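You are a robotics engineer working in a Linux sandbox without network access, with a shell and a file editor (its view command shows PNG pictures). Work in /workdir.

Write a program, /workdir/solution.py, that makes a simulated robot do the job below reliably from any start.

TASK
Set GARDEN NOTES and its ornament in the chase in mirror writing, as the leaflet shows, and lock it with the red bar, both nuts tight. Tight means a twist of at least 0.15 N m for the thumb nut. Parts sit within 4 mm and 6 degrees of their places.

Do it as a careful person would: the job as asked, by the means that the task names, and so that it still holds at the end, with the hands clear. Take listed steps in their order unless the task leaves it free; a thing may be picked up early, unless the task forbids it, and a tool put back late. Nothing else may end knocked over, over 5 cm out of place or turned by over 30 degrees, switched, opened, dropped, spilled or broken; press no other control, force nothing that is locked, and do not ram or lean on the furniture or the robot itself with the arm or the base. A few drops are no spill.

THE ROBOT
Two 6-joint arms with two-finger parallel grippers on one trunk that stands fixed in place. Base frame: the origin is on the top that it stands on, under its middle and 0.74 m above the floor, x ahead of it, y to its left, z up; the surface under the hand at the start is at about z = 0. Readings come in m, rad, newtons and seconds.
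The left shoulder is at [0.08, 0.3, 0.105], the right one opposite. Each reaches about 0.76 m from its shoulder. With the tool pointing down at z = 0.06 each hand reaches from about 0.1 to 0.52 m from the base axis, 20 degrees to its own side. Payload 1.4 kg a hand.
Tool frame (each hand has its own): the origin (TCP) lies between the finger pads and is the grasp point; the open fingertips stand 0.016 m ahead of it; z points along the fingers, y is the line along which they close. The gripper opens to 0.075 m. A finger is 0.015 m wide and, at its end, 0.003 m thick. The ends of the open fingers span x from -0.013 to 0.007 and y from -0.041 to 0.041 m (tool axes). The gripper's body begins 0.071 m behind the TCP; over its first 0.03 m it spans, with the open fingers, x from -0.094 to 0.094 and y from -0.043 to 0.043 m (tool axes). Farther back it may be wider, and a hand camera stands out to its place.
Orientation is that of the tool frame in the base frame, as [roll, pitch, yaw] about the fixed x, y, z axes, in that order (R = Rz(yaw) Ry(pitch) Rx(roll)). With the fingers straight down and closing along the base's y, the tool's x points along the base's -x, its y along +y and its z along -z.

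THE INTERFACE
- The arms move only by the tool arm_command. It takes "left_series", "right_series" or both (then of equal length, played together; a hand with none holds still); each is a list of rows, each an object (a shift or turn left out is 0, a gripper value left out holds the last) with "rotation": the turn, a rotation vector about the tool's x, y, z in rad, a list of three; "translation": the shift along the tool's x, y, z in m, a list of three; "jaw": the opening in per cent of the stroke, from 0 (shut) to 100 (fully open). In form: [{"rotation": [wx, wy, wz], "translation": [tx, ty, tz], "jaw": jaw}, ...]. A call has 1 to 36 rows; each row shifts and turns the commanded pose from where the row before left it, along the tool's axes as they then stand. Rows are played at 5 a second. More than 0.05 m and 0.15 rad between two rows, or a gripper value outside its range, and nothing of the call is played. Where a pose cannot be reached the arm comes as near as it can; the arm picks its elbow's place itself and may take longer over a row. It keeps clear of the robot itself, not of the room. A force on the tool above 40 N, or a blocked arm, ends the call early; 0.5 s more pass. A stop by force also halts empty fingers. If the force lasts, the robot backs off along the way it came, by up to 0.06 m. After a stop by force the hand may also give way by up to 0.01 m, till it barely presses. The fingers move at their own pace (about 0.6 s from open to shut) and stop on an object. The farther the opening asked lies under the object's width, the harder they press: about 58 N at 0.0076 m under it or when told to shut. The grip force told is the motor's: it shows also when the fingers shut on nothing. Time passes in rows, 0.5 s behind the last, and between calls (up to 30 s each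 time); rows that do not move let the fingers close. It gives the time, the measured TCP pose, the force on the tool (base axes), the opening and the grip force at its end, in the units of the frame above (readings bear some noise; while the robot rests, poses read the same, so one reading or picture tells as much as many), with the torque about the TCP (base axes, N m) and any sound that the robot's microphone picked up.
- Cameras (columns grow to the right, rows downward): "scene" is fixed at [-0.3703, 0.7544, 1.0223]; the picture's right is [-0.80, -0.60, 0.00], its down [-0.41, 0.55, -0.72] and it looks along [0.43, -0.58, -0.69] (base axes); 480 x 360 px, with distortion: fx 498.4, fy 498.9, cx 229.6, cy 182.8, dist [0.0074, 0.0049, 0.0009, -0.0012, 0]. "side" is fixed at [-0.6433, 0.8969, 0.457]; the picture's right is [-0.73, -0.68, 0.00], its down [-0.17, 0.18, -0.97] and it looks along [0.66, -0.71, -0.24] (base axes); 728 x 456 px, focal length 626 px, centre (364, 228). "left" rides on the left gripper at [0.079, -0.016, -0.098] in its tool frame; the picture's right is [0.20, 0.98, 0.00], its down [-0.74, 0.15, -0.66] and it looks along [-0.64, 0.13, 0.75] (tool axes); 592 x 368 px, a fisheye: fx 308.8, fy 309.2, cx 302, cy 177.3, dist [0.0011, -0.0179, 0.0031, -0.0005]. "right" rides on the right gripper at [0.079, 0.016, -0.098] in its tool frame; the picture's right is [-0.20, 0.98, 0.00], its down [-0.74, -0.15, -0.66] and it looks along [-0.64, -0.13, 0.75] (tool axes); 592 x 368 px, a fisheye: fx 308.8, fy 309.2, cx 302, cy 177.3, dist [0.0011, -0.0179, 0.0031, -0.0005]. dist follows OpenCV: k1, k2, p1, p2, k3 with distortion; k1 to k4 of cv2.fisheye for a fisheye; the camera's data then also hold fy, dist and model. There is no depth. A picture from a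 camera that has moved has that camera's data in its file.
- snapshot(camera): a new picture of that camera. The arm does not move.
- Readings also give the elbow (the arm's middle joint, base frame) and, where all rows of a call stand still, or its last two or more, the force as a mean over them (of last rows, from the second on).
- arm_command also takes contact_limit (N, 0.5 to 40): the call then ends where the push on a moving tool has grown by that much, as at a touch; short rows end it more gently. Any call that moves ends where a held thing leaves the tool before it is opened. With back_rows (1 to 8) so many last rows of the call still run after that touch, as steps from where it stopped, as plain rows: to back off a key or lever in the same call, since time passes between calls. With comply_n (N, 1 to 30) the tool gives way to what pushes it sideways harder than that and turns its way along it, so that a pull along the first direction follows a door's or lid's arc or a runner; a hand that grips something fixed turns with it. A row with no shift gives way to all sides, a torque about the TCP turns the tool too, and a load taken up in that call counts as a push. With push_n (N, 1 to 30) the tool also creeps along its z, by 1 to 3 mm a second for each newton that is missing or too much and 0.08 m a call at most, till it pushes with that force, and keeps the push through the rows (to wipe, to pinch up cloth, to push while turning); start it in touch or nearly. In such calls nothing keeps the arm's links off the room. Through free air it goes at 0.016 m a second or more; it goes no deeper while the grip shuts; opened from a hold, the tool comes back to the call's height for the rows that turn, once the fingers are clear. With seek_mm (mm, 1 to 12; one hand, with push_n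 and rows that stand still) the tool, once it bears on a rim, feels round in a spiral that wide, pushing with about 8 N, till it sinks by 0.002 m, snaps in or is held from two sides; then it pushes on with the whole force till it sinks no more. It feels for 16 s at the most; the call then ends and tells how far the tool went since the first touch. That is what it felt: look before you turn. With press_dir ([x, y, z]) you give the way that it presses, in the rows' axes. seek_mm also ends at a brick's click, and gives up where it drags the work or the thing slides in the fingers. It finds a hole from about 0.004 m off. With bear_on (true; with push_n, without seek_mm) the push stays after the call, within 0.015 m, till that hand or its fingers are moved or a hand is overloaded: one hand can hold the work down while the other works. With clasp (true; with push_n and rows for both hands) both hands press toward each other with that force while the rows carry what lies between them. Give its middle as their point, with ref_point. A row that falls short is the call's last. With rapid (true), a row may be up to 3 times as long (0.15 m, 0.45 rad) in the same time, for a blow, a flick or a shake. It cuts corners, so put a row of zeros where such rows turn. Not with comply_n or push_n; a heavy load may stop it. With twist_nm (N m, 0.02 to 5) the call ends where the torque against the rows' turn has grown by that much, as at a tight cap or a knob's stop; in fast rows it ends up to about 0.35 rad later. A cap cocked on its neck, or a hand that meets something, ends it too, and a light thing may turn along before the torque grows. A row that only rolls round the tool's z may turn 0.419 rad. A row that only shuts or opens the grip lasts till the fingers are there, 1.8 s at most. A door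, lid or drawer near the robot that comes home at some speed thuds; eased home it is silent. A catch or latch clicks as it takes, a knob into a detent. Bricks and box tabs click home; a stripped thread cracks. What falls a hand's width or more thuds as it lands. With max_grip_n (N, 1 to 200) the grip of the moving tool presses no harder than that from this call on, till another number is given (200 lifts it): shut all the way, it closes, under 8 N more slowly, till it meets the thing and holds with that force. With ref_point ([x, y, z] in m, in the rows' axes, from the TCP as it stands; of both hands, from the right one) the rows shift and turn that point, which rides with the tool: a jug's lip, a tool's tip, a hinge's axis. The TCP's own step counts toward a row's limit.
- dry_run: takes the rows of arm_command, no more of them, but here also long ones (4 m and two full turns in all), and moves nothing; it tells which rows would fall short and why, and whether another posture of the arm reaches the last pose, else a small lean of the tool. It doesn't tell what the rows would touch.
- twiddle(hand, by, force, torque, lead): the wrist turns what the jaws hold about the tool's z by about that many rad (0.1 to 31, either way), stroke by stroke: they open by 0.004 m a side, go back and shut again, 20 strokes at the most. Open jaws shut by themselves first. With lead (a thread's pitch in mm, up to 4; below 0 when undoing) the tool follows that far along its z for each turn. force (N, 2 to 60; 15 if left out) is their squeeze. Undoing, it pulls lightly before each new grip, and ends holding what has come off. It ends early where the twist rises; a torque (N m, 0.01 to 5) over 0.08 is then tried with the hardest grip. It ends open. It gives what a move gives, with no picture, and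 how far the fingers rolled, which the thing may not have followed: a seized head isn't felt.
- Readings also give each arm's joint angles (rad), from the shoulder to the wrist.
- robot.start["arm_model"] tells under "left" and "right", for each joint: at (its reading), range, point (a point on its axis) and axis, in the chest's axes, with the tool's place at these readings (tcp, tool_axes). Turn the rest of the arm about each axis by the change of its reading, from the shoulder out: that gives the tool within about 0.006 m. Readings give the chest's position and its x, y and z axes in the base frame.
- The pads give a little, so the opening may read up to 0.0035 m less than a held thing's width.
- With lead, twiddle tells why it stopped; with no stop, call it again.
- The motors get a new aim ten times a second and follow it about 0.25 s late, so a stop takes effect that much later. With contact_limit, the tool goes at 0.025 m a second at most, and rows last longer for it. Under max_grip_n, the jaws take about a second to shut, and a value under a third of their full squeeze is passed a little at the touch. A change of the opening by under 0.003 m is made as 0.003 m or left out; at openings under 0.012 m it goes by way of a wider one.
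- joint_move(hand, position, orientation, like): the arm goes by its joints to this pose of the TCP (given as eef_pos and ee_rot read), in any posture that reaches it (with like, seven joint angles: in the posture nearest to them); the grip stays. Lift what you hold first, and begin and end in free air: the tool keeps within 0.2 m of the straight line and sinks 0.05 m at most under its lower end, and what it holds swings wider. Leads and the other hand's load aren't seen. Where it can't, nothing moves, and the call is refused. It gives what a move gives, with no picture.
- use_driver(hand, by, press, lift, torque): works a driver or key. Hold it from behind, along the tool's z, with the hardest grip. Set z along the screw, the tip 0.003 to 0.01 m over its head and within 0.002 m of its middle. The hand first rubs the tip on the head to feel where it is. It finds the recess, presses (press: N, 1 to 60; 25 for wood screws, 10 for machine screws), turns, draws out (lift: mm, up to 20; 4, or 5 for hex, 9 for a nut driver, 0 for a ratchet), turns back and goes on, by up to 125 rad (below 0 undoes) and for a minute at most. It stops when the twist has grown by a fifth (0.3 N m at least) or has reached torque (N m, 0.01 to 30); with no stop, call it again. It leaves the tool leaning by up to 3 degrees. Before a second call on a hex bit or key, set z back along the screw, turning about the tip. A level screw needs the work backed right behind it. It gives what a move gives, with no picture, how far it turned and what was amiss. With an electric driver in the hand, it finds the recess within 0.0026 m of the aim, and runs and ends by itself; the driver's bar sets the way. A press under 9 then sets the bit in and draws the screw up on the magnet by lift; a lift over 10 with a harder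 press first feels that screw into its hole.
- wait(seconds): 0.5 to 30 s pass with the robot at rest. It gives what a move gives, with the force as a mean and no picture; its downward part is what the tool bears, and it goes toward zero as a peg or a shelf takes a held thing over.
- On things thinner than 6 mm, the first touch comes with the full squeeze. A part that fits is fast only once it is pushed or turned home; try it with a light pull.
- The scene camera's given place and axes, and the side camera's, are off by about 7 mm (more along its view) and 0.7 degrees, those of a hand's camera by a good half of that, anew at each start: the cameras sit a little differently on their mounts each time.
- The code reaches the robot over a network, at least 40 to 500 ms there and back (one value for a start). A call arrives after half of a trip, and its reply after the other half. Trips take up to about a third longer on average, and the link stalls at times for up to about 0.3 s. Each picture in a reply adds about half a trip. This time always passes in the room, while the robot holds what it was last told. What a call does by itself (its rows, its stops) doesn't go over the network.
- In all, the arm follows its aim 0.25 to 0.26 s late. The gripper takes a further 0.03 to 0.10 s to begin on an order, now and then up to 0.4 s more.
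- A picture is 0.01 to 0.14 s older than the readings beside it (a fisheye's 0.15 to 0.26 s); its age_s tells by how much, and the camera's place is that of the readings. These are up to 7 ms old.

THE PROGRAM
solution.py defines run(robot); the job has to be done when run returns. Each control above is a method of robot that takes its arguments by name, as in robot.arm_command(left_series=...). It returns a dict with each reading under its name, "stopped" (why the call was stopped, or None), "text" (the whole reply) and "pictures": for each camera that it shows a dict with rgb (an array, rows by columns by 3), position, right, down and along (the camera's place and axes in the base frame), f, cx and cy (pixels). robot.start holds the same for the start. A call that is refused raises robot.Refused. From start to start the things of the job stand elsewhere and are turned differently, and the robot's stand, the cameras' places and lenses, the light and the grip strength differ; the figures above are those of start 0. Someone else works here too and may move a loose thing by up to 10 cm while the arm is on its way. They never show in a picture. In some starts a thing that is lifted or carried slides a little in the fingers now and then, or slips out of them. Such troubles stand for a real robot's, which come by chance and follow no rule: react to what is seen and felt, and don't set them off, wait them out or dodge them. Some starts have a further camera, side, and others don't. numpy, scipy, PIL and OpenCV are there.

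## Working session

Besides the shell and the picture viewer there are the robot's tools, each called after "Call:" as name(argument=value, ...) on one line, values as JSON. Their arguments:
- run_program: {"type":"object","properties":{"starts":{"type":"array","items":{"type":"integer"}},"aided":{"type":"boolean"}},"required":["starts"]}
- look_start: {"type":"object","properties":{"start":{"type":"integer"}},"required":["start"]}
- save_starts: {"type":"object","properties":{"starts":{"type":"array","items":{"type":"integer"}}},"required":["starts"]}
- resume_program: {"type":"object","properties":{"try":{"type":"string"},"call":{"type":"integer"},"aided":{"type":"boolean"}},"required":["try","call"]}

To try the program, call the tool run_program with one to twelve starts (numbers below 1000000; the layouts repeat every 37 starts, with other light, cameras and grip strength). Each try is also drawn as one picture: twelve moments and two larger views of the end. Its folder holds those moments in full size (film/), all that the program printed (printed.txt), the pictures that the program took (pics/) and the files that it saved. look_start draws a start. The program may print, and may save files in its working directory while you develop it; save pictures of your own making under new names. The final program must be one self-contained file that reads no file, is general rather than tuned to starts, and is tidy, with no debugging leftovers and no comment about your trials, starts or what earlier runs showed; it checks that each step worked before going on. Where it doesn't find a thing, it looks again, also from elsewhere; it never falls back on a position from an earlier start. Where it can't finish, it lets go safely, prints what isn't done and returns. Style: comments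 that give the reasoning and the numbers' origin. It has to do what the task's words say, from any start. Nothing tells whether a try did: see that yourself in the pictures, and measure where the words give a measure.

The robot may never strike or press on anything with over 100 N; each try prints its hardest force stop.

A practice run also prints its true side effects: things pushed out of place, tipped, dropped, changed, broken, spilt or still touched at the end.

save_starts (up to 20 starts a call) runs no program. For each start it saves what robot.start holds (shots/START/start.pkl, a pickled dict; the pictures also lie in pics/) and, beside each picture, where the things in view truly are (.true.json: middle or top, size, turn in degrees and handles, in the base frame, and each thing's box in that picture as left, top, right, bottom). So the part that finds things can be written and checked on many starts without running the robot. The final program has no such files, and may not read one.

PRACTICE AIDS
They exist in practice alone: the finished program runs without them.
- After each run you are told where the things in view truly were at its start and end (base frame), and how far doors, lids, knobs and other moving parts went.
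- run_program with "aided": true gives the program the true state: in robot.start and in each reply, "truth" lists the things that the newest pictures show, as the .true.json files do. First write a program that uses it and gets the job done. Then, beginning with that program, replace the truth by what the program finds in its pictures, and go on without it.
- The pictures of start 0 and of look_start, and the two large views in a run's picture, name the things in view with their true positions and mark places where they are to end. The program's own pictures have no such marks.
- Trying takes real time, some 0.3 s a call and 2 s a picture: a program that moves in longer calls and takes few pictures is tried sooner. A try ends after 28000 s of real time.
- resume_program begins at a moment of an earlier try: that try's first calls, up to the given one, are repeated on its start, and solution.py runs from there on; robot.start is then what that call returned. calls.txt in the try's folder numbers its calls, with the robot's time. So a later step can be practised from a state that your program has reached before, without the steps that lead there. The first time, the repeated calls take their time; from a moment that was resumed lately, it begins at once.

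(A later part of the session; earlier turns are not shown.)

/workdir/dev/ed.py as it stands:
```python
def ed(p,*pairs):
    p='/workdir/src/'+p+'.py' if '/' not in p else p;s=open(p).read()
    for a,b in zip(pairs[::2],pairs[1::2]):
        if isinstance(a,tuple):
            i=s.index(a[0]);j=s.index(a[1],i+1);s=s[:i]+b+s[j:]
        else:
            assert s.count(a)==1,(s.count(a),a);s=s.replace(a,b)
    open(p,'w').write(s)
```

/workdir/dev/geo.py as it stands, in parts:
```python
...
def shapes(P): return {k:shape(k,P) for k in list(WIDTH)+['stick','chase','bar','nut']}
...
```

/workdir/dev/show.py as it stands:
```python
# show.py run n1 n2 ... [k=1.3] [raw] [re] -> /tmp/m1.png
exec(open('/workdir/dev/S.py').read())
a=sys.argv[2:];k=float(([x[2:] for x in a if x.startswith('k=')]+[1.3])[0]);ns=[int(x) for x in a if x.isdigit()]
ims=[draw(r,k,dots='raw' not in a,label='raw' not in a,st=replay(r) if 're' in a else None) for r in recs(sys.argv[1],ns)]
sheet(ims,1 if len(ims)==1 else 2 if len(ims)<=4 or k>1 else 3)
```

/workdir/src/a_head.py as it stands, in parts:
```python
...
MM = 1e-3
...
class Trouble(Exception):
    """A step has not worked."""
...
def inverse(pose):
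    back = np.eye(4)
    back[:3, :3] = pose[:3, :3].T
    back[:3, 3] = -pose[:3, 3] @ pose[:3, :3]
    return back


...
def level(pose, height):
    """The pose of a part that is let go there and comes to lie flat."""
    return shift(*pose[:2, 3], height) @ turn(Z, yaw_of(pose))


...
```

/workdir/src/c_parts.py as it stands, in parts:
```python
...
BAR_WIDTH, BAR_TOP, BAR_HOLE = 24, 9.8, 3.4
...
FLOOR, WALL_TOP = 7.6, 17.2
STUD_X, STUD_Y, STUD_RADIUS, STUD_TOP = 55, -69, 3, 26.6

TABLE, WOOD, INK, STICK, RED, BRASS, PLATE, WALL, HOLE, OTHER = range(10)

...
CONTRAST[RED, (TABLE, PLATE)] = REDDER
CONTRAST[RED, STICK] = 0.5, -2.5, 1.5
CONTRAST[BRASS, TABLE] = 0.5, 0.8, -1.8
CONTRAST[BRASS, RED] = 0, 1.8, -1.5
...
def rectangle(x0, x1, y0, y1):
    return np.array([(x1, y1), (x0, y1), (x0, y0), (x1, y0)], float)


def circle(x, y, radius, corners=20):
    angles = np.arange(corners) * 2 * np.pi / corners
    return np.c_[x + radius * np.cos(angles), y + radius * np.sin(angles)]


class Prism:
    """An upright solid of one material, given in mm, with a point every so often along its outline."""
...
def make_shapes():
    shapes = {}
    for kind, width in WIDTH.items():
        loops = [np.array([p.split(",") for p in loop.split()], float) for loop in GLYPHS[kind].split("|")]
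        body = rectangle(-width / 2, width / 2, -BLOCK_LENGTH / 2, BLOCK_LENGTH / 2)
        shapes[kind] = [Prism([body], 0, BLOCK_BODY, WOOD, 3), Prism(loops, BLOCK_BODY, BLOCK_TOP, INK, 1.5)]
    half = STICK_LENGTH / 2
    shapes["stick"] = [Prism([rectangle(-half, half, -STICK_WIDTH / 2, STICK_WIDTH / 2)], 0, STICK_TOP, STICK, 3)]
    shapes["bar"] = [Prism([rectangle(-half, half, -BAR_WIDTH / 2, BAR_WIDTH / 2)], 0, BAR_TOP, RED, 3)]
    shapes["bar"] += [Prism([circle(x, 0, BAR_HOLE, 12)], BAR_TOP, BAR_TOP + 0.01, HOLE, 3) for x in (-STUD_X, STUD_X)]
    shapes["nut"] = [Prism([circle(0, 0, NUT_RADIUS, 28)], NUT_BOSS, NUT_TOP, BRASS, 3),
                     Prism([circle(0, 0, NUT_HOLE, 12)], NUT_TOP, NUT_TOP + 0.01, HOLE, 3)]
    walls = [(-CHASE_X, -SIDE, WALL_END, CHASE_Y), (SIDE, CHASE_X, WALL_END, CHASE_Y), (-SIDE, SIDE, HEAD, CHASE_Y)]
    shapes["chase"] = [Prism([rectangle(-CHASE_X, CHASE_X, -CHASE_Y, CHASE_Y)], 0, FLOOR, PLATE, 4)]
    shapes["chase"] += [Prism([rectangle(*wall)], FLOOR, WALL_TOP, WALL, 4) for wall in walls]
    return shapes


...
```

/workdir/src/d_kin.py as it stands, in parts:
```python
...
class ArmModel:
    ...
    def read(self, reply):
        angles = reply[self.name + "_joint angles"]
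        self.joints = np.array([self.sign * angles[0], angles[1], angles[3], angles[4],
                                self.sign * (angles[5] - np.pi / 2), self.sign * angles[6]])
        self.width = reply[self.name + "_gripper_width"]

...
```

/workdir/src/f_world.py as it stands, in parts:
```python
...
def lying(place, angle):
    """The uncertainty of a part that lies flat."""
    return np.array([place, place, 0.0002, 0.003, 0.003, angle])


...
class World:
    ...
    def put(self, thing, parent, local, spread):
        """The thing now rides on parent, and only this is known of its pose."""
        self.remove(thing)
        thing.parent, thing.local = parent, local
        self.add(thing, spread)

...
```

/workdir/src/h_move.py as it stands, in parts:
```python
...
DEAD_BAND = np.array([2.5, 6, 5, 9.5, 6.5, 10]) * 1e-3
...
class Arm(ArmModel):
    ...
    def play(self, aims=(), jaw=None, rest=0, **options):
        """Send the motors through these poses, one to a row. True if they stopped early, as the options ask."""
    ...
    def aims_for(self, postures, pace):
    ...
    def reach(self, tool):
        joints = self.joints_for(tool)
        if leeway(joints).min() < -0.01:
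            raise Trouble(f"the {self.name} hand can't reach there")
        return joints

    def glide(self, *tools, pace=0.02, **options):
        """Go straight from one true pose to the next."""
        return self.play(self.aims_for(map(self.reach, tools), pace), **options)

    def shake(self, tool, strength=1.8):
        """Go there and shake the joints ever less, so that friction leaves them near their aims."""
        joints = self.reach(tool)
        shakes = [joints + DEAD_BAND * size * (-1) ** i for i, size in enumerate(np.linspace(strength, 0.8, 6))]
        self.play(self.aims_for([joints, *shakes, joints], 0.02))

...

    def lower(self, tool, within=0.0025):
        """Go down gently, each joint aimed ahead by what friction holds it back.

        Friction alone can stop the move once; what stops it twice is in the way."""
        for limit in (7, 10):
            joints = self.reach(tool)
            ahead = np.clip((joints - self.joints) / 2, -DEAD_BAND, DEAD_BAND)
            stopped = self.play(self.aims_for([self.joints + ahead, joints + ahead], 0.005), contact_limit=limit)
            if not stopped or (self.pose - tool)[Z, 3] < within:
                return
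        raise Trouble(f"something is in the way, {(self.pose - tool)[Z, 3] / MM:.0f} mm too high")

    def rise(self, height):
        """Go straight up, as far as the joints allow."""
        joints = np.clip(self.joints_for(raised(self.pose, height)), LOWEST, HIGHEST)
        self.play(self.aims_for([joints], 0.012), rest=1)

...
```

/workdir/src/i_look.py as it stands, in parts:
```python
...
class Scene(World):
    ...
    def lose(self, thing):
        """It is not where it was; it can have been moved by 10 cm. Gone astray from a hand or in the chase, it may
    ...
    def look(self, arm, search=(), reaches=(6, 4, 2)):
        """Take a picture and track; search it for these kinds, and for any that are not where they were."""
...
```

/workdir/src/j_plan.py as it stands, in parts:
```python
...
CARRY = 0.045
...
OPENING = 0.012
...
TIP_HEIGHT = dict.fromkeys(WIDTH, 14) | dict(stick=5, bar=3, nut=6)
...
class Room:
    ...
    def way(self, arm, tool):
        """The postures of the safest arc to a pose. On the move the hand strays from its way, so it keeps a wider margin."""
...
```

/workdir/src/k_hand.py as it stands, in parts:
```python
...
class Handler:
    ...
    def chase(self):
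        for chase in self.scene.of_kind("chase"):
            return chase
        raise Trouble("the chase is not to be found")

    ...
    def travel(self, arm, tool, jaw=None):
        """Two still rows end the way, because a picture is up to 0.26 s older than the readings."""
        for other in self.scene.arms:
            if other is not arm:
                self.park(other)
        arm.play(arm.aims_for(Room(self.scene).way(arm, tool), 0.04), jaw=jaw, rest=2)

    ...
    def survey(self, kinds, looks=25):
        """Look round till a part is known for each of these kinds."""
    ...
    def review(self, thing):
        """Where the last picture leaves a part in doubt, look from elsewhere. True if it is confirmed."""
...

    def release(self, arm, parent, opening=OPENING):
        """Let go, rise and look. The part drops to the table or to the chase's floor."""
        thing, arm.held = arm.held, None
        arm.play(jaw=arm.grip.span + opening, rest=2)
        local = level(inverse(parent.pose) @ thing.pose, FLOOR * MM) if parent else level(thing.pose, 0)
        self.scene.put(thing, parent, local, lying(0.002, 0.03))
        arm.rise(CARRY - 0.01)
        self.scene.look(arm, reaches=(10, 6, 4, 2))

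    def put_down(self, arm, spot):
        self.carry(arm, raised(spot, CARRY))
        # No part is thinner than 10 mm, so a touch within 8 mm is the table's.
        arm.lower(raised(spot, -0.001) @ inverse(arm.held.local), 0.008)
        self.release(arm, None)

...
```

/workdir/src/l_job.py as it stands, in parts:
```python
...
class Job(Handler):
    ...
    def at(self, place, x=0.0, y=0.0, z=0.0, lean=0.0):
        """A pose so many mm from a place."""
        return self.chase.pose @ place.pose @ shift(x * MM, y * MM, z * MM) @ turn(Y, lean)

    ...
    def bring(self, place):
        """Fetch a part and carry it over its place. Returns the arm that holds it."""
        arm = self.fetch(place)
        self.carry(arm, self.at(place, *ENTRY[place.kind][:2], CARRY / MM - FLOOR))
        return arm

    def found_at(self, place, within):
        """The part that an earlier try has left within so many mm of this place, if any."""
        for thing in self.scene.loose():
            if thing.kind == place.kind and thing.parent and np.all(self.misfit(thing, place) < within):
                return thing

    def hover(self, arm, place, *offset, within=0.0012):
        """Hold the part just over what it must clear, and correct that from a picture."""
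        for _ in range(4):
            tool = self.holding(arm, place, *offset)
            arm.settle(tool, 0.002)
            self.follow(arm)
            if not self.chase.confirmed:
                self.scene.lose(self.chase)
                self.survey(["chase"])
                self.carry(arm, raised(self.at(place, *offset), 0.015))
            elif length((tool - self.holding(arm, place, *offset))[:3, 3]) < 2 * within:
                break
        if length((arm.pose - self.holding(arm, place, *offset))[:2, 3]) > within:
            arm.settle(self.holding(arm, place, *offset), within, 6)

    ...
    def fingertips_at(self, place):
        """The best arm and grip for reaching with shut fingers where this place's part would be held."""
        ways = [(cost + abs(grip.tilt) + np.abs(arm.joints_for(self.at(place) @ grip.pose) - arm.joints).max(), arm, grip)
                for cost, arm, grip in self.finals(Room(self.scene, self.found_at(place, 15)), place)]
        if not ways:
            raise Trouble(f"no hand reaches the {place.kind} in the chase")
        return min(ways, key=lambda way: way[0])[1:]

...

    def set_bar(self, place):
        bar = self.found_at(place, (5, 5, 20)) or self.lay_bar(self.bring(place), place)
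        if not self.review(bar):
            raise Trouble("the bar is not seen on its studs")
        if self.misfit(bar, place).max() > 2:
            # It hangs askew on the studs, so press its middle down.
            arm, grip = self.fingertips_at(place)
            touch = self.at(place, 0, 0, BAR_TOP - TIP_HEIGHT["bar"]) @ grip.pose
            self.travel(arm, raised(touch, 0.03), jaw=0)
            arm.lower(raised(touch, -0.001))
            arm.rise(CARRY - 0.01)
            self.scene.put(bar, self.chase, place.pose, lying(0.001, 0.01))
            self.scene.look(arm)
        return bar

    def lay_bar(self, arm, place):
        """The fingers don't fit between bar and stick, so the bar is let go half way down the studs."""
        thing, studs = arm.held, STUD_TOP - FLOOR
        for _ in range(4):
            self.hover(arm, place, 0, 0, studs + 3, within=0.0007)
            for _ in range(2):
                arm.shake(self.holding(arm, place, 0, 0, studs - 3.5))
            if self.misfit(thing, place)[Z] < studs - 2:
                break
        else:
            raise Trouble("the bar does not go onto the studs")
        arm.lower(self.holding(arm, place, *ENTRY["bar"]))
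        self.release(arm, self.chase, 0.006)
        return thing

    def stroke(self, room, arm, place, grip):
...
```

```bash
cd /workdir; cat > /tmp/e7.py <<'EOF'
exec(open('/workdir/dev/ed.py').read())
ed('c_parts','CONTRAST[RED, STICK] = 0.5, -2.5, 1.5\n','',
'''    shapes["chase"] += [Prism([rectangle(*wall)]''','''    shapes["chase"] += [Prism([circle(x, STUD_Y, STUD_RADIUS, 4)], FLOOR, STUD_TOP, STEEL, 6) for x in (-STUD_X, STUD_X)]
    shapes["chase"] += [Prism([rectangle(*wall)]''',
'HOLE, OTHER = range','HOLE, STEEL = range')
ed('f_world','''        thing.parent, thing.local = parent, local
''','''        thing.parent, thing.local, thing.shown = parent, local, 0
''')
ed('h_move',('    def lower(self','    def rise('),
'''    def descend(self, tool, within=0.0025):
        """Go down gently, each joint aimed ahead by what friction holds it back. Returns how high it is held up, if at all.

        Friction alone can stop the move once; what stops it twice is in the way."""
        for limit in (7, 10):
            joints = self.reach(tool)
            ahead = np.clip((joints - self.joints) / 2, -DEAD_BAND, DEAD_BAND)
            stopped = self.play(self.aims_for([self.joints + ahead, joints + ahead], 0.005), contact_limit=limit)
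            if not stopped or (self.pose - tool)[Z, 3] < within:
                return 0
        return (self.pose - tool)[Z, 3]

    def lower(self, tool, within=0.0025):
        if high := self.descend(tool, within):
            raise Trouble(f"something is in the way, {high / MM:.0f} mm too high")

''')
ed('k_hand',('    def release(self','    def put_down('),
'''    def let_go(self, arm, parent, opening):
        """Open and rise. The part drops to the table or to the chase's floor."""
        thing, arm.held = arm.held, None
        arm.play(jaw=arm.grip.span + opening, rest=2)
        local = level(inverse(parent.pose) @ thing.pose, FLOOR * MM) if parent else level(thing.pose, 0)
        self.scene.put(thing, parent, local, lying(0.002, 0.03))
        arm.rise(CARRY - 0.01)

    def release(self, arm, parent, opening=OPENING):
        self.let_go(arm, parent, opening)
        self.scene.look(arm, reaches=(10, 6, 4, 2))

''')
ed('l_job',('    def set_bar(self','    def lay_bar('),
'''    def set_bar(self, place):
        bar = self.found_at(place, (5, 5, 20)) or self.lay_bar(self.bring(place), place)
        self.seat_bar(place)
        self.scene.put(bar, self.chase, place.pose, lying(0.0005, 0.005))
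        return bar

''',
'''        self.release(arm, self.chase, 0.006)
        return thing
''','''        self.let_go(arm, self.chase, 0.006)
        return thing

    def seat_bar(self, place):
        """The bar can stay hanging on the studs. The shut fingers feel for that, and rub it about till it drops."""
        arm, grip = self.fingertips_at(place)

        def touch(x, y, z):
            return self.at(place, x, y, z + BAR_TOP - TIP_HEIGHT["bar"]) @ grip.pose

        self.travel(arm, touch(0, 0, 30), jaw=0)
        spots = [(0, 0)] + [(0, 6), (0, -6), (12, 0), (-12, 0)] * 2
        for here, there in zip(spots, spots[1:]):
            high = arm.descend(touch(*here, -1)) / MM
            if not high:
                return arm.rise(CARRY - 0.01)
            arm.glide(touch(*there, high - 4), pace=0.002)
            arm.shake(touch(*there, high - 4))
        raise Trouble("the bar hangs on its studs")
''',
'''            if not self.chase.confirmed:
                self.scene.lose(self.chase)
                self.survey(["chase"])
''','''            if not any(thing.confirmed for thing in (self.chase, *self.scene.fixed)):
                self.review(self.chase)
                self.survey(["chase"])
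''')
EOF
python3 /tmp/e7.py; python3 --version; sed -n '/^39[0-9] /,/^41[0-9] LOOK/p' runs/029_start214/log.txt | cut -c1-175 | head -42; grep -A0 "^39[0-9]\|^40[0-9]" runs/029_start214/texts.txt | cut -c1-420 | head -4
```

```text
Python 3.13.15
390 882 r take.shake.reset_aim joint_move  lag [0 0 0 0 0 0] F [0 0 1] M0.01 w45.9 
391 LOOK r take.take.confirm 19 chase:46/0.84 G:19/0.11   
392 884 r take.take.shake   lag [  7  -3  55 -46  11  18] F [0 0 0] M-0.02 w45.9 
393 885 r take.shake.reset_aim joint_move  lag [0 0 0 0 0 0] F [0 0 0] M0.01 w45.9 
394 LOOK r take.take.confirm 19 chase:46/0.83 G:19/0.14   
395 886 r take.take.lower   lag [  10  -11  144 -135   14   23] F [0 4 1] M0.04 w45.9 
396 take.lower.reset_aim joint_move REFUSED it found no way there; nothing moved
!! The aim could not be set anew: it found no way there; nothing moved
397 888 r take.settle.shake   lag [   7   -6  139 -126    9   14] F [0 3 1] M0.02 w45.9 
398 settle.shake.reset_aim joint_move REFUSED it found no way there; nothing moved
!! The aim could not be set anew: it found no way there; nothing moved
399 take.settle.reset_aim joint_move REFUSED it found no way there; nothing moved
!! The aim could not be set anew: it found no way there; nothing moved
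400 889 r take.settle.shake   lag [   7   -6  139 -126    9   14] F [1 3 1] M0.01 w45.9 
401 settle.shake.reset_aim joint_move REFUSED it found no way there; nothing moved
!! The aim could not be set anew: it found no way there; nothing moved
402 take.settle.reset_aim joint_move REFUSED it found no way there; nothing moved
!! The aim could not be set anew: it found no way there; nothing moved
403 890 r take.settle.shake   lag [   7   -6  139 -126    9   14] F [ 1  3 -1] M0.04 w45.9 
404 settle.shake.reset_aim joint_move REFUSED it found no way there; nothing moved
!! The aim could not be set anew: it found no way there; nothing moved
405 take.settle.reset_aim joint_move REFUSED it found no way there; nothing moved
!! The aim could not be set anew: it found no way there; nothing moved
406 892 r take.settle.shake   lag [   7   -6  139 -126    9   13] F [0 3 0] M0.00 w45.9 
407 settle.shake.reset_aim joint_move REFUSED it found no way there; nothing moved
!! The aim could not be set anew: it found no way there; nothing moved
408 take.settle.reset_aim joint_move REFUSED it found no way there; nothing moved
!! The aim could not be set anew: it found no way there; nothing moved
!! N: the right hand stays 23 mm short
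409 893 r work.free_hand.rise   lag [  0   9 -11  19   1   1] F [ 1 -4 -1] M0.01 w45.9 
===== 13 N call 409 t 893 real 1505 moves 1251 pics 147 n 71 cpu 85
TAKE N left 3 16  cost 4.9 [ 98.8 169.6] spot[160. 120.]
410 901 r take.travel.park   lag [ 14  14 -21  19   5  -7] F [0 1 1] M-0.04 w45.9 
411 902 l travel.aims_for.reset_aim joint_move  lag [0 0 0 0 0 0] F [-1  0 -1] M-0.03 w34.8 
412 907 l take.take.travel   lag [-5  5  3 -7 -9  5] F [0 0 1] M0.02 w43.8 
413 910 l take.take.shake   lag [-1  0  2 -3 -1 -3] F [ 1 -1  0] M0.02 w43.8 
414 LOOK l take.take.confirm 19 chase:35/0.98   
392 time: 883.9
--
395 time: 886.5
--
```

```bash
cd /workdir; grep -B12 "^390 " runs/029_start214/log.txt | cut -c1-150 | tail -9; grep -A22 "^395 " runs/029_start214/texts.txt | cut -c1-330 | grep -v "^left\|_moment\|_force\|width" | head -12;  awk '/===== 8/{f=1} /===== 9/{f=0} f' runs/029_start217/log.txt | grep "LOOK\|DONE\|!!\|TAKE\|glide\|shake  H" | cut -c1-150
```

```text
382 876 r take.travel.reset_aim joint_move  lag [ 0  0  2 -3 -2 -5] F [0 1 1] M0.00 w45.9 
383 877 r take.take.shake   lag [  7  12  34 -39  11  25] F [0 3 1] M-0.02 w45.9 
384 878 r take.shake.reset_aim joint_move  lag [0 0 2 3 2 0] F [ 0 -1 -1] M-0.03 w45.9 
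385 LOOK r take.take.confirm 19 chase:45/0.85 G:19/0.12   
386 879 r take.take.shake   lag [  7  -1  53 -45  12  20] F [0 2 1] M0.02 w45.9 
387 880 r take.shake.reset_aim joint_move  lag [2 0 2 0 0 0] F [ 0 -3  0] M0.00 w45.9 
388 LOOK r take.take.confirm 19 chase:45/0.85 G:19/0.40   
389 882 r take.take.shake   lag [  6  -3  53 -46  12  18] F [ 0 -1  0] M0.01 w45.9 
390 882 r take.shake.reset_aim joint_move  lag [0 0 0 0 0 0] F [0 0 1] M0.01 w45.9 
395 time: 886.5
right_eef_pos: [0.0886, 0.1817, 0.0737]
right_ee_rot: [3.082, 0.267, -3.053]
right_joint angles: [1.511, 0.833, 0.0, 0.833, 1.374, 1.826, 1.4]
right_elbow: [0.073, -0.0849, 0.283]
right hand out of reach, approached as far as the arm can: row 2 (row 2: the arm would meet the robot's body; short by 0.003 m and 0.0 rad)
right joints allow a turn about the tool's z of: [0.524, 0.0]
chest position: [0.0001, -0.0, 0.105]
chest axes: [[1.0, 0.0, 0.0], [0.0, 1.0, 0.0], [0.0, 0.0, 1.0]]
397 time: 887.6
TAKE leaf left 0 -32  cost 2.8 [575.8 273.2] 
289 LOOK l take.take.confirm 19    
298 647 l hover.settle.shake  H[ 3.9 -5.9 27.6 -0.   0.5  0.2] lag [  2   3 -10   1   6   5] F [1 0 0] M-0.03 w32.8 
299 LOOK l set_block.hover.follow 19 chase:163/0.88 stick:19/0.47 leaf*:53/0.75 held[-3.7 -0.5 -1.8 -0.3 -0.5  0. ]  
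300 650 l hover.settle.shake  H[ 4.2 -3.3 28.   0.4  0.4  0.1] lag [ 1  1 -5  5  9  3] F [ 0  0 -1] M0.00 w32.8 
301 652 l hover.settle.shake  H[ 4.9 -3.  28.1  0.1  0.1  0.1] lag [ 0 -4  1  2  5  3] F [-3  2 -2] M-0.02 w32.8 
302 654 l hover.settle.shake  H[ 4.8 -6.3 27.2 -0.2  0.2  0.1] lag [ 2  0 -6  2  5  5] F [ 2 -1  0] M0.01 w32.8 
303 656 l hover.settle.shake  H[ 4.8 -5.2 26.9  0.   0.1 -0.1] lag [ 2 -1 -7  5  5  2] F [ 2 -1  1] M-0.01 w32.8 
306 662 l work.set_block.shake  H[-0.6 -1.7  1.4 -0.8 -0.4 -0.1] lag [ 4 -1 -7 -2 -8  7] F [ 2 -1 -1] M0.01 w32.8 
310 LOOK l work.set_block.release 18 chase:169/0.90  LOST leaf 
!! leaf: the leaf is not seen in its place
315 LOOK r work.survey.glance 19 chase:107/0.89 leaf+:100/0.88   wall-433
319 LOOK l work.survey.glance 19 chase:138/0.92 nut:40/0.59 stick:43/0.12 leaf+:89/0.93  LOST leaf wall-433
321 LOOK l work.survey.glance 19 chase:115/0.92 stick:43/0.18   wall-433
TAKE leaf left 3 -8  cost 5.1 [353.1  37.4] spot[380. 100.]
324 LOOK l take.take.confirm 19 chase:120/0.92 stick:54/0.58   
335 LOOK l fetch.put_down.release 19 chase:98/0.84   
TAKE leaf left 0 -8  cost 0.2 [381.7  97.6] 
338 LOOK l take.take.confirm 19 chase:68/0.77 stick:36/0.39   
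346 749 l hover.settle.shake  H[ 3.7 -5.1 28.  -0.1  0.3  0.1] lag [ 1 -3  1 -2  1  1] F [ 2 -1  0] M0.00 w33.0 
347 LOOK l set_block.hover.follow 19 chase:147/0.91 leaf*:77/0.87 held[-1.8  0.4 -0.8 -0.1 -0.   0.1]  
348 752 l hover.settle.shake  H[ 3.5 -3.8 29.7  0.1  0.2 -0.1] lag [-1 -1  4 -4  2 -4] F [ 1  1 -1] M0.00 w33.0 
349 754 l hover.settle.shake  H[ 4.8 -4.9 28.   0.1  0.2 -0.1] lag [ 2  0 -1  1  3 -2] F [1 0 0] M-0.01 w33.0 
352 760 l work.set_block.shake  H[-0.3  1.9  1.4 -0.1 -0.5  0. ] lag [ 3 -3  1  5 -7  2] F [ 0  0 -1] M0.00 w33.0 
356 LOOK l work.set_block.release 19 chase:134/0.93   
DONE 8 leaf [ 0.5 -0.1  0.1 -0.   0.  -0.3] 96/0.82
```

```bash
cd /workdir; python3 dev/show.py 029_start217 289 299 310 324 k=1.3
```

```text
(no output)
```

View /tmp/m1.png

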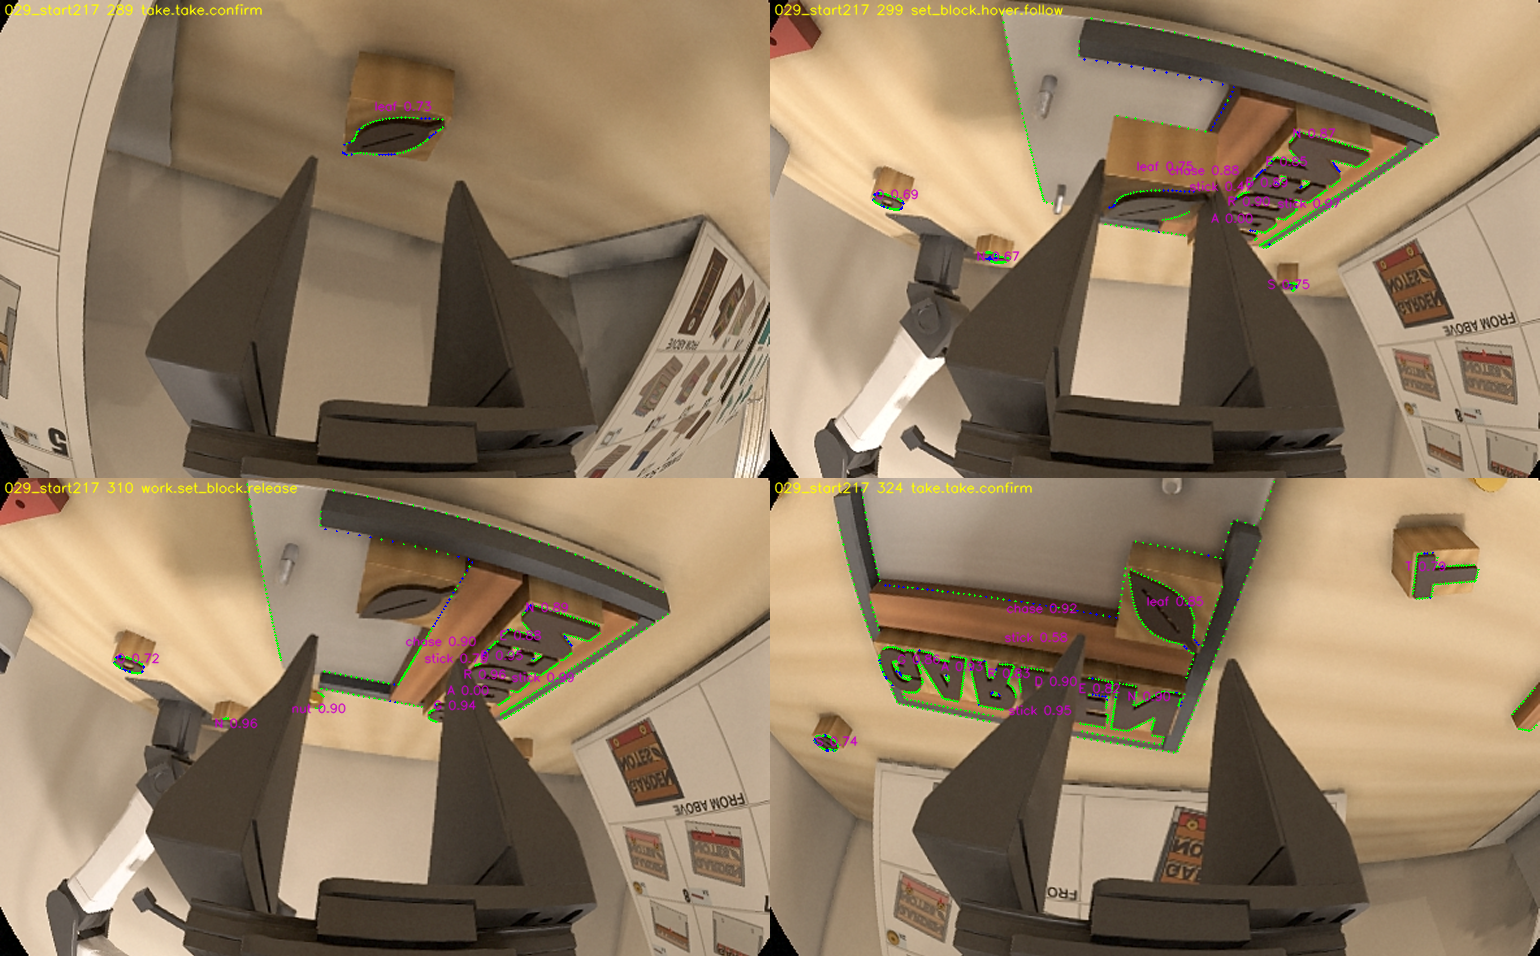

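```bash
cd /workdir; ls; ls dev keep; wc -l src/*.py; cat dev/build.sh; mkdir -p keep/src030 && cp src/*.py keep/src030/
```

```text
dev
keep
pics
runs
shots
solution.py
src
start0
dev:
S.py
boot.py
boxfit.py
build.sh
cam.py
data.py
ed.py
ends.py
fake.py
feat.py
fing.py
fsurvey.py
geo.py
glyph0.py
hard.py
hull.py
hull2.py
k.py
kfit.py
kin0.py
maps.py
mosaic.py
moved.py
nutfirst.py
old
phantoms.py
prof.py
rect.py
reg.py
reinit.py
resid.py
resurvey.py
sdata.py
selffit.py
selfmap.py
shape.py
show.py
t_sight.py
t_wall.py
v0.py
walls.py
why.py
xlib.py

keep:
boot.pkl
boot2.pkl
boot3.pkl
fing.pkl
sdata.pkl
src021
src022
src024
src025
walls.pkl
worlds.pkl
    82 src/a_head.py
    31 src/b_glyphs.py
   111 src/c_parts.py
   140 src/d_kin.py
   153 src/e_view.py
   220 src/f_world.py
   141 src/g_find.py
   180 src/h_move.py
   219 src/i_look.py
   229 src/j_plan.py
   215 src/k_hand.py
   406 src/l_job.py
  2127 total
#!/bin/bash
# build.sh -> clean solution.py ; build.sh x [python lines] -> with logging
cd /workdir; cat src/*.py > solution.py
if [ "$1" = x ]; then cat dev/reg.py dev/xlib.py >> solution.py; shift; for l in "$@"; do echo "$l" >> solution.py; done; fi
python3 -m py_compile solution.py && rm -rf __pycache__
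```

```bash
cd /workdir; cat src/l_job.py
```

```text
# ---------------------------------------------------------------- the job

# The leaflet's rows from left to right, with the head wall at the top: GARDEN, and NOTES with the leaf, mirrored.
ROWS = [[*"NEDRAG"], ["leaf", *"SETON"], []]
# The nuts' thread, measured from how they sink as they turn.
PITCH = 0.001
# How far each kind enters beside its place and over it (mm); the gaps leave room for the fingers and for errors.
ENTRY = dict.fromkeys(WIDTH, (5, -5, 2)) | dict(stick=(0, -7, 2), bar=(0, 0, 11), nut=(0, 0, 0))

Place = namedtuple("Place", "kind pose ends_row")


def layout():
    """The leaflet's steps: each part with its pose in the chase, packed against the head wall and to the left."""
    places, y = [], HEAD
    for row in ROWS:
        places.append(("stick", 0, y - STICK_WIDTH / 2, FLOOR, False))
        x, y = -SIDE, y - STICK_WIDTH
        for kind in row:
            places.append((kind, x + WIDTH[kind] / 2, y - BLOCK_LENGTH / 2, FLOOR, kind == row[-1]))
            x += WIDTH[kind]
        y -= BLOCK_LENGTH
    places.append(("bar", 0, STUD_Y, FLOOR, False))
    places += [("nut", x, STUD_Y, FLOOR + BAR_TOP, False) for x in (-STUD_X, STUD_X)]
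    return [Place(kind, shift(x * MM, y * MM, z * MM), last) for kind, x, y, z, last in places]


PLACES = layout()


class Job(Handler):
    """Fills the chase step by step."""

    def at(self, place, x=0.0, y=0.0, z=0.0, lean=0.0):
        """A pose so many mm from a place."""
        return self.chase.pose @ place.pose @ shift(x * MM, y * MM, z * MM) @ turn(Y, lean)

    def holding(self, arm, place, *offset):
        """The tool's pose that has the held part so many mm from its place."""
        return self.at(place, *offset) @ inverse(arm.held.local)

    def misfit(self, thing, place):
        """How far (mm) the part's corners lie from where they belong, along each axis of the chase."""
        corners = footprint(thing.kind) * (thing.kind != "nut")
        offs = [apply(inverse(self.at(place)) @ thing.pose @ same, corners) - corners for same in symmetries(thing.kind)]
        off = min(offs, key=lambda off: np.abs(off).sum()) / MM
        # A stick's glossy side can pass for the floor, which makes it seem up to 3 mm deeper in than it can be.
        off[:, Y] -= np.clip(off[:, Y].mean(), 0, 3) * (thing.kind == "stick")
        return np.abs(off).max(0)

    def stir(self):
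        """A push may have moved the chase and anything in it a little."""
        self.scene.loosen(self.chase, sliding(0.0005, 0.003))
        for thing in self.scene.things:
            if thing.parent is self.chase:
                self.scene.loosen(thing, sliding(0.0007, 0.007))

    def check(self, thing, place):
        """The task allows 4 mm; the rest is left for the error of the pictures."""
        if not self.review(thing):
            raise Trouble(f"the {thing.kind} is not seen in its place")
        if self.misfit(thing, place).max() > 3:
            raise Trouble(f"the {thing.kind} lies {self.misfit(thing, place).max():.0f} mm off its place")

    def finals(self, room, place):
        """The ways to hold a part that let a hand set it in, each with its cost."""
        found = []
        grips = [grip for grip in grips_on(place.kind) if grip.quarter % 2 == 0 and not grip.slide]
        for arm, grip in itertools.product(self.scene.arms, grips):
            if place.kind == "nut":
                turns = self.stroke(room, arm, place, grip) if abs(grip.tilt) < 20 * DEG else []
                cost = 12 / np.ptp(turns) + 10 * abs(grip.tilt) if len(turns) > 3 else np.inf
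            else:
                cost = room.cost(arm, self.at(place, *ENTRY[place.kind]) @ grip.pose, grip.span + 0.001)
            if cost < np.inf:
                found.append((cost, arm, grip))
        return found

    def fetch(self, place):
        """Get a part for this place into a hand, by way of the table where one grip won't do."""
        for _ in range(4):
            things = self.find(place.kind)
            things = [thing for thing in things if thing.parent is self.chase] or things
            finals = self.finals(Room(self.scene, things[0] if things[0].parent else None), place)
            moves = [Room(self.scene, thing).next_move(thing, finals, self.at(place), self.banned) for thing in things]
            move = min(moves, key=lambda move: move.cost)
            if move.cost > TOO_RISKY + 3.4 * len(self.banned):
                raise Trouble(f"no hand can bring the {place.kind} to its place")
            self.take(move)
            if move.spot is None:
                return move.arm
            self.put_down(move.arm, move.spot)
            self.banned.clear()
        raise Trouble(f"the {place.kind} does not come to lie as it should")

    def bring(self, place):
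        """Fetch a part and carry it over its place. Returns the arm that holds it."""
        arm = self.fetch(place)
        self.carry(arm, self.at(place, *ENTRY[place.kind][:2], CARRY / MM - FLOOR))
        return arm

    def found_at(self, place, within):
        """The part that an earlier try has left within so many mm of this place, if any."""
        for thing in self.scene.loose():
            if thing.kind == place.kind and thing.parent and np.all(self.misfit(thing, place) < within):
                return thing

    def hover(self, arm, place, *offset, within=0.0012):
        """Hold the part just over what it must clear, and correct that from a picture."""
        for _ in range(4):
            tool = self.holding(arm, place, *offset)
            arm.settle(tool, 0.002)
            self.follow(arm)
            if not any(thing.confirmed for thing in (self.chase, *self.scene.fixed)):
                self.review(self.chase)
                self.survey(["chase"])
                self.carry(arm, raised(self.at(place, *offset), 0.015))
            elif length((tool - self.holding(arm, place, *offset))[:3, 3]) < 2 * within:
                break
        if length((arm.pose - self.holding(arm, place, *offset))[:2, 3]) > within:
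            arm.settle(self.holding(arm, place, *offset), within, 6)

    def make_room(self, place):
        """A block can't be slid in between others, so where a row is set anew, its rest goes back to the table first."""
        for thing in sorted(self.scene.loose(), key=lambda thing: -thing.local[X, 3]):
            if thing.parent and thing.sure and thing.kind in WIDTH and thing.kind != place.kind:
                move = min(Room(self.scene, thing).takes(thing, self.banned).values(), key=lambda move: move.cost)
                self.take(move)
                self.stir()
                self.free_hand(move.arm)
                self.banned.clear()

    def set_block(self, place):
        """Enter clear of the others and slide home. The arm is soft sideways (0.5 N a mm), so aiming 3 mm too far
        packs the row. The last block has 2 mm to spare, so it packs the row from above the wall and then goes down."""
        if thing := self.found_at(place, 3):
            return thing
        self.make_room(place)
        arm = self.bring(place)
        thing, (x, y, z) = arm.held, ENTRY[place.kind]
        self.hover(arm, place, x, y, BLOCK_TOP + 5)
        if place.ends_row:
            over_wall = WALL_TOP - FLOOR + 4
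            arm.lower(self.holding(arm, place, x, y, over_wall))
            arm.shake(self.holding(arm, place, -3, y, over_wall))
            x = -3
        arm.lower(self.holding(arm, place, x, y, z))
        arm.glide(self.holding(arm, place, x, 1, z), self.holding(arm, place, -3, 2, z), pace=0.003)
        arm.shake(self.holding(arm, place, -3, 2, z))
        arm.glide(self.holding(arm, place, -1, 0.5, -1), pace=0.002)
        self.stir()
        self.release(arm, self.chase)
        return thing

    def set_stick(self, place):
        stick = self.found_at(place, (2.5, 14, 3)) or self.lay_stick(self.bring(place), place)
        if not self.review(stick) or self.misfit(stick, place)[X] > 2.5:
            raise Trouble("the stick does not lie between the walls")
        self.push_home(stick, place)
        return stick

    def lay_stick(self, arm, place):
        """A stick has 2 mm to spare in length, so one end goes in first and finds its wall, then the other follows."""
        thing, (_, y, z) = arm.held, ENTRY["stick"]
        room = Room(self.scene)
        end = min((1, -1), key=lambda end: room.cost(arm, self.holding(arm, place, 0, y, 10, end * 5 * DEG), arm.width, False))
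        # Leant by 5 degrees its ends lie 7 mm under and over its middle.
        lean = end * 5 * DEG
        self.hover(arm, place, -4 * end, y, BLOCK_TOP + 10, lean)
        arm.lower(self.holding(arm, place, -4 * end, y, z + 7.5, lean))
        arm.shake(self.holding(arm, place, 4 * end, y, z + 7.5, lean))
        arm.glide(*[self.holding(arm, place, 4 * end, y, z + 7.5 * share, lean * share) for share in np.linspace(1, 0, 6)],
                  pace=0.002)
        arm.glide(self.holding(arm, place, end, y, -0.5), pace=0.002)
        self.stir()
        self.release(arm, self.chase, 0.004)
        return thing

    def fingertips_at(self, place):
        """The best arm and grip for reaching with shut fingers where this place's part would be held."""
        ways = [(cost + abs(grip.tilt) + np.abs(arm.joints_for(self.at(place) @ grip.pose) - arm.joints).max(), arm, grip)
                for cost, arm, grip in self.finals(Room(self.scene, self.found_at(place, 15)), place)]
        if not ways:
            raise Trouble(f"no hand reaches the {place.kind} in the chase")
        return min(ways, key=lambda way: way[0])[1:]

    def push_home(self, stick, place):
        """Push the stick to the head with the shut fingers, which are 4 mm thick where they touch it.

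        The bar will have only 1 mm to spare, so all must be packed."""
        arm, grip = self.fingertips_at(place)
        touch = -STICK_WIDTH / 2 - 4
        for beyond in (6, 9, 12):
            short = (inverse(self.at(place)) @ stick.pose)[Y, 3] / MM
            behind, ahead = (self.at(place, 0, y) @ grip.pose for y in (short + touch - 4, touch + beyond))
            self.travel(arm, raised(behind, 0.03), jaw=0)
            arm.lower(behind)
            arm.glide(ahead, pace=0.003)
            arm.shake(ahead)
            arm.glide(self.at(place, 0, touch - 4) @ grip.pose, pace=0.005)
            arm.rise(CARRY)
            self.stir()
            self.scene.loosen(self.chase, sliding(0.002, 0.01))
            self.scene.put(stick, self.chase, place.pose, lying(0.0015, 0.02))
            self.scene.look(arm, reaches=(10, 6, 4, 2))
            if stick not in self.scene.things or self.misfit(stick, place)[Y] < 1:
                return

    def set_bar(self, place):
        bar = self.found_at(place, (5, 5, 20)) or self.lay_bar(self.bring(place), place)
        self.seat_bar(place)
        self.scene.put(bar, self.chase, place.pose, lying(0.0005, 0.005))
        return bar

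    def lay_bar(self, arm, place):
        """The fingers don't fit between bar and stick, so the bar is let go half way down the studs."""
        thing, studs = arm.held, STUD_TOP - FLOOR
        for _ in range(4):
            self.hover(arm, place, 0, 0, studs + 3, within=0.0007)
            for _ in range(2):
                arm.shake(self.holding(arm, place, 0, 0, studs - 3.5))
            if self.misfit(thing, place)[Z] < studs - 2:
                break
        else:
            raise Trouble("the bar does not go onto the studs")
        arm.lower(self.holding(arm, place, *ENTRY["bar"]))
        self.let_go(arm, self.chase, 0.006)
        return thing

    def seat_bar(self, place):
        """The bar can stay hanging on the studs. The shut fingers feel for that, and rub it about till it drops."""
        arm, grip = self.fingertips_at(place)

        def touch(x, y, z):
            return self.at(place, x, y, z + BAR_TOP - TIP_HEIGHT["bar"]) @ grip.pose

        self.travel(arm, touch(0, 0, 30), jaw=0)
        spots = [(0, 0)] + [(0, 6), (0, -6), (12, 0), (-12, 0)] * 2
        for here, there in zip(spots, spots[1:]):
            high = arm.descend(touch(*here, -1)) / MM
            if not high:
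                return arm.rise(CARRY - 0.01)
            arm.glide(touch(*there, high - 4), pace=0.002)
            arm.shake(touch(*there, high - 4))
        raise Trouble("the bar hangs on its studs")

    def stroke(self, room, arm, place, grip):
        """The longest run of turns round a stud at which the hand is at ease, clockwise."""
        turns = np.arange(0, -4 * np.pi, -10 * DEG)
        costs = np.tile([room.cost(arm, self.at(place) @ turn(Z, angle) @ grip.pose, grip.span + OPENING, False, 0.02)
                         for angle in turns[:36]], 2)
        runs = [list(run) for easy, run in itertools.groupby(range(72), lambda i: costs[i] < costs.min() + 2) if easy]
        return turns[max(runs, key=len)[:36]] if runs else []

    def set_nut(self, place):
        nut = self.found_at(place, (4, 4, 10))
        if nut:
            arm, grip = self.fingertips_at(place)
        else:
            arm = self.fetch(place)
            nut, grip = arm.held, arm.grip
        turns = self.stroke(Room(self.scene, nut), arm, place, grip)
        if arm.held:
            self.start_nut(arm, place._replace(pose=place.pose @ turn(Z, turns[0])))
        self.screw(arm, grip, nut, place, turns)
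        return nut

    def start_nut(self, arm, stud):
        nut, top = arm.held, STUD_TOP - FLOOR - BAR_TOP
        self.carry(arm, self.at(stud, 0, 0, CARRY / MM - BAR_TOP))
        for _ in range(6):
            self.hover(arm, stud, 0, 0, top + 3, within=0.0007)
            # On the stud it sinks 4.5 mm into its lead-in; on the stud's rim it stays within 1.5 mm of the top.
            arm.shake(self.holding(arm, stud, 0, 0, top - 2.5))
            if self.height(nut, stud) < top - 1.3:
                arm.shake(self.holding(arm, stud, 0, 0, top - 5.5))
            if self.height(nut, stud) > top - 3:
                arm.play(rest=3, push_n=5, seek_mm=3)
            if self.height(nut, stud) < top - 2.3:
                return
        raise Trouble("the nut does not go onto the stud")

    def height(self, thing, place):
        return (inverse(self.at(place)) @ thing.pose)[Z, 3] / MM

    def screw(self, arm, grip, nut, place, turns):
        """Run the nut down stroke by stroke, till the twist rises with the nut on the bar."""
        scene, wide = self.scene, grip.span + OPENING

        def tool(angle, down=0.0):
            """The nut is round, so its pose counts only as a place."""
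            return self.at(place, 0, 0, self.height(nut, place) - down / MM) @ turn(Z, angle) @ hold

        def twist(start, pace, torque):
            """Turn on to the stroke's end, bearing down a little. Returns the turn at which the twist stopped it."""
            angles = np.append(np.arange(start, turns[-1], -pace)[1:], turns[-1])
            tools = [tool(angle, 0.0007 + PITCH * (start - angle) / (2 * np.pi)) for angle in angles]
            if arm.glide(*tools, pace=0.042, rest=1, twist_nm=torque):
                middle = (turns[0] + turns[-1]) / 2
                return middle + wrap(yaw_of(inverse(self.at(place)) @ arm.pose @ inverse(hold)) - middle)

        def grasp(look):
            """The jaws centre the soft arm on the nut, so 2.5 mm are near enough."""
            arm.settle(tool(turns[0]), 0.0025)
            if look:
                scene.look(arm)
                if not nut.confirmed:
                    raise Trouble("the nut is not seen on its stud")
            if length((arm.pose - tool(turns[0]))[:3, 3] * [1, 1, 1.5]) > 0.003:
                arm.settle(tool(turns[0]), 0.002)
            arm.play(jaw=0, rest=2)
            if not arm.holds(grip):
                arm.play(jaw=wide, rest=2)
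                raise Trouble("the jaws missed the nut on its stud")

        hold = inverse(nut.local) if arm.held else grip.pose
        scene.put(nut, self.chase, place.pose @ shift(z=self.height(nut, place) * MM), [0.0005] * 3 + [0.003] * 3)
        if not arm.held:
            self.travel(arm, tool(turns[0], -0.025), jaw=wide)
            scene.look(arm)
            arm.settle(tool(turns[0], -0.015), 0.002)
            arm.lower(tool(turns[0]))
            grasp(True)
        arm.held = None
        for count in range(int(12 * 2 * np.pi / np.ptp(turns)) + 6):
            # Fast strokes stop up to 0.35 rad (0.16 N m) late; the slow try after it proves the twist.
            stop = twist(turns[0], 0.14, 0.2)
            tight = stop is not None and twist(stop, 0.04, 0.27) is not None
            arm.play(jaw=wide, rest=2)
            turned = turns[0] - (turns[-1] if stop is None else stop)
            nut.local = raised(nut.local, -PITCH * turned / (2 * np.pi))
            scene.loosen(nut, [0, 0, 0.0006, 0, 0, 0])
            scene.loosen(self.chase, sliding(0.0005, 0.01))
            if tight:
                break
            hold = grip.pose
            arm.glide(*[tool(angle, -0.001) for angle in np.linspace(turns[0] - turned, turns[0], int(turned / 0.14) + 2)],
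                      pace=0.042)
            grasp(count < 2 or count % 3 == 1)
        else:
            raise Trouble("the nut does not get tight")
        arm.rise(CARRY - 0.01)
        scene.look(arm)

    def audit(self):
        """Till a stick closes it, a row can be disturbed. Its steps count as undone from the first block in doubt."""
        fixed = self.scene.fixed
        for index, thing in reversed(list(enumerate(fixed))):
            if thing.kind not in WIDTH:
                return
            if thing.doubted or self.misfit(thing, PLACES[index]).max() > 5:
                del fixed[index:]

    def fill(self, places):
        """Do the first of these steps."""
        place = places[0]
        # A part that was lost from sight may lie in the way, so all of this kind are sought.
        self.survey([other.kind for other in places if other.kind == place.kind], 12)
        thing = {"stick": self.set_stick, "bar": self.set_bar, "nut": self.set_nut}.get(place.kind, self.set_block)(place)
        self.check(thing, place)
        self.scene.fixed.append(thing)
        self.banned.clear()

    def undone(self):
        return PLACES[len(self.scene.fixed):]

    def work(self):
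        """Take the steps in their order, and try again after a trouble, up to ten times for each step."""
        troubles, upset = Counter(), False
        for _ in range(5 * len(PLACES)):
            try:
                for arm in self.scene.arms if upset else ():
                    self.free_hand(arm)
                self.survey(["chase"], 12)
                self.audit()
                self.fill(self.undone())
                upset = False
            except Trouble as trouble:
                print(f"{self.undone()[0].kind}: {trouble}")
                upset = True
                troubles[len(self.undone())] += 1
            if not self.undone() or troubles[len(self.undone())] >= 10:
                return

    def withdraw(self):
        for step, arm in itertools.product((self.free_hand, self.park), self.scene.arms):
            for _ in range(2):
                try:
                    step(arm)
                    break
                except Trouble as trouble:
                    print(f"Withdrawing the {arm.name} hand: {trouble}")


def run(robot):
    job = Job(robot)
    try:
        job.prepare()
        job.survey(["chase"] + [place.kind for place in PLACES], 30)
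        job.sound_wall()
        job.work()
    except Trouble as trouble:
        print(f"Stopped: {trouble}.")
    job.withdraw()
    undone = ", ".join(place.kind for place in job.undone())
    print(f"Not done: {undone}." if undone else "The forme is set and locked.")
```

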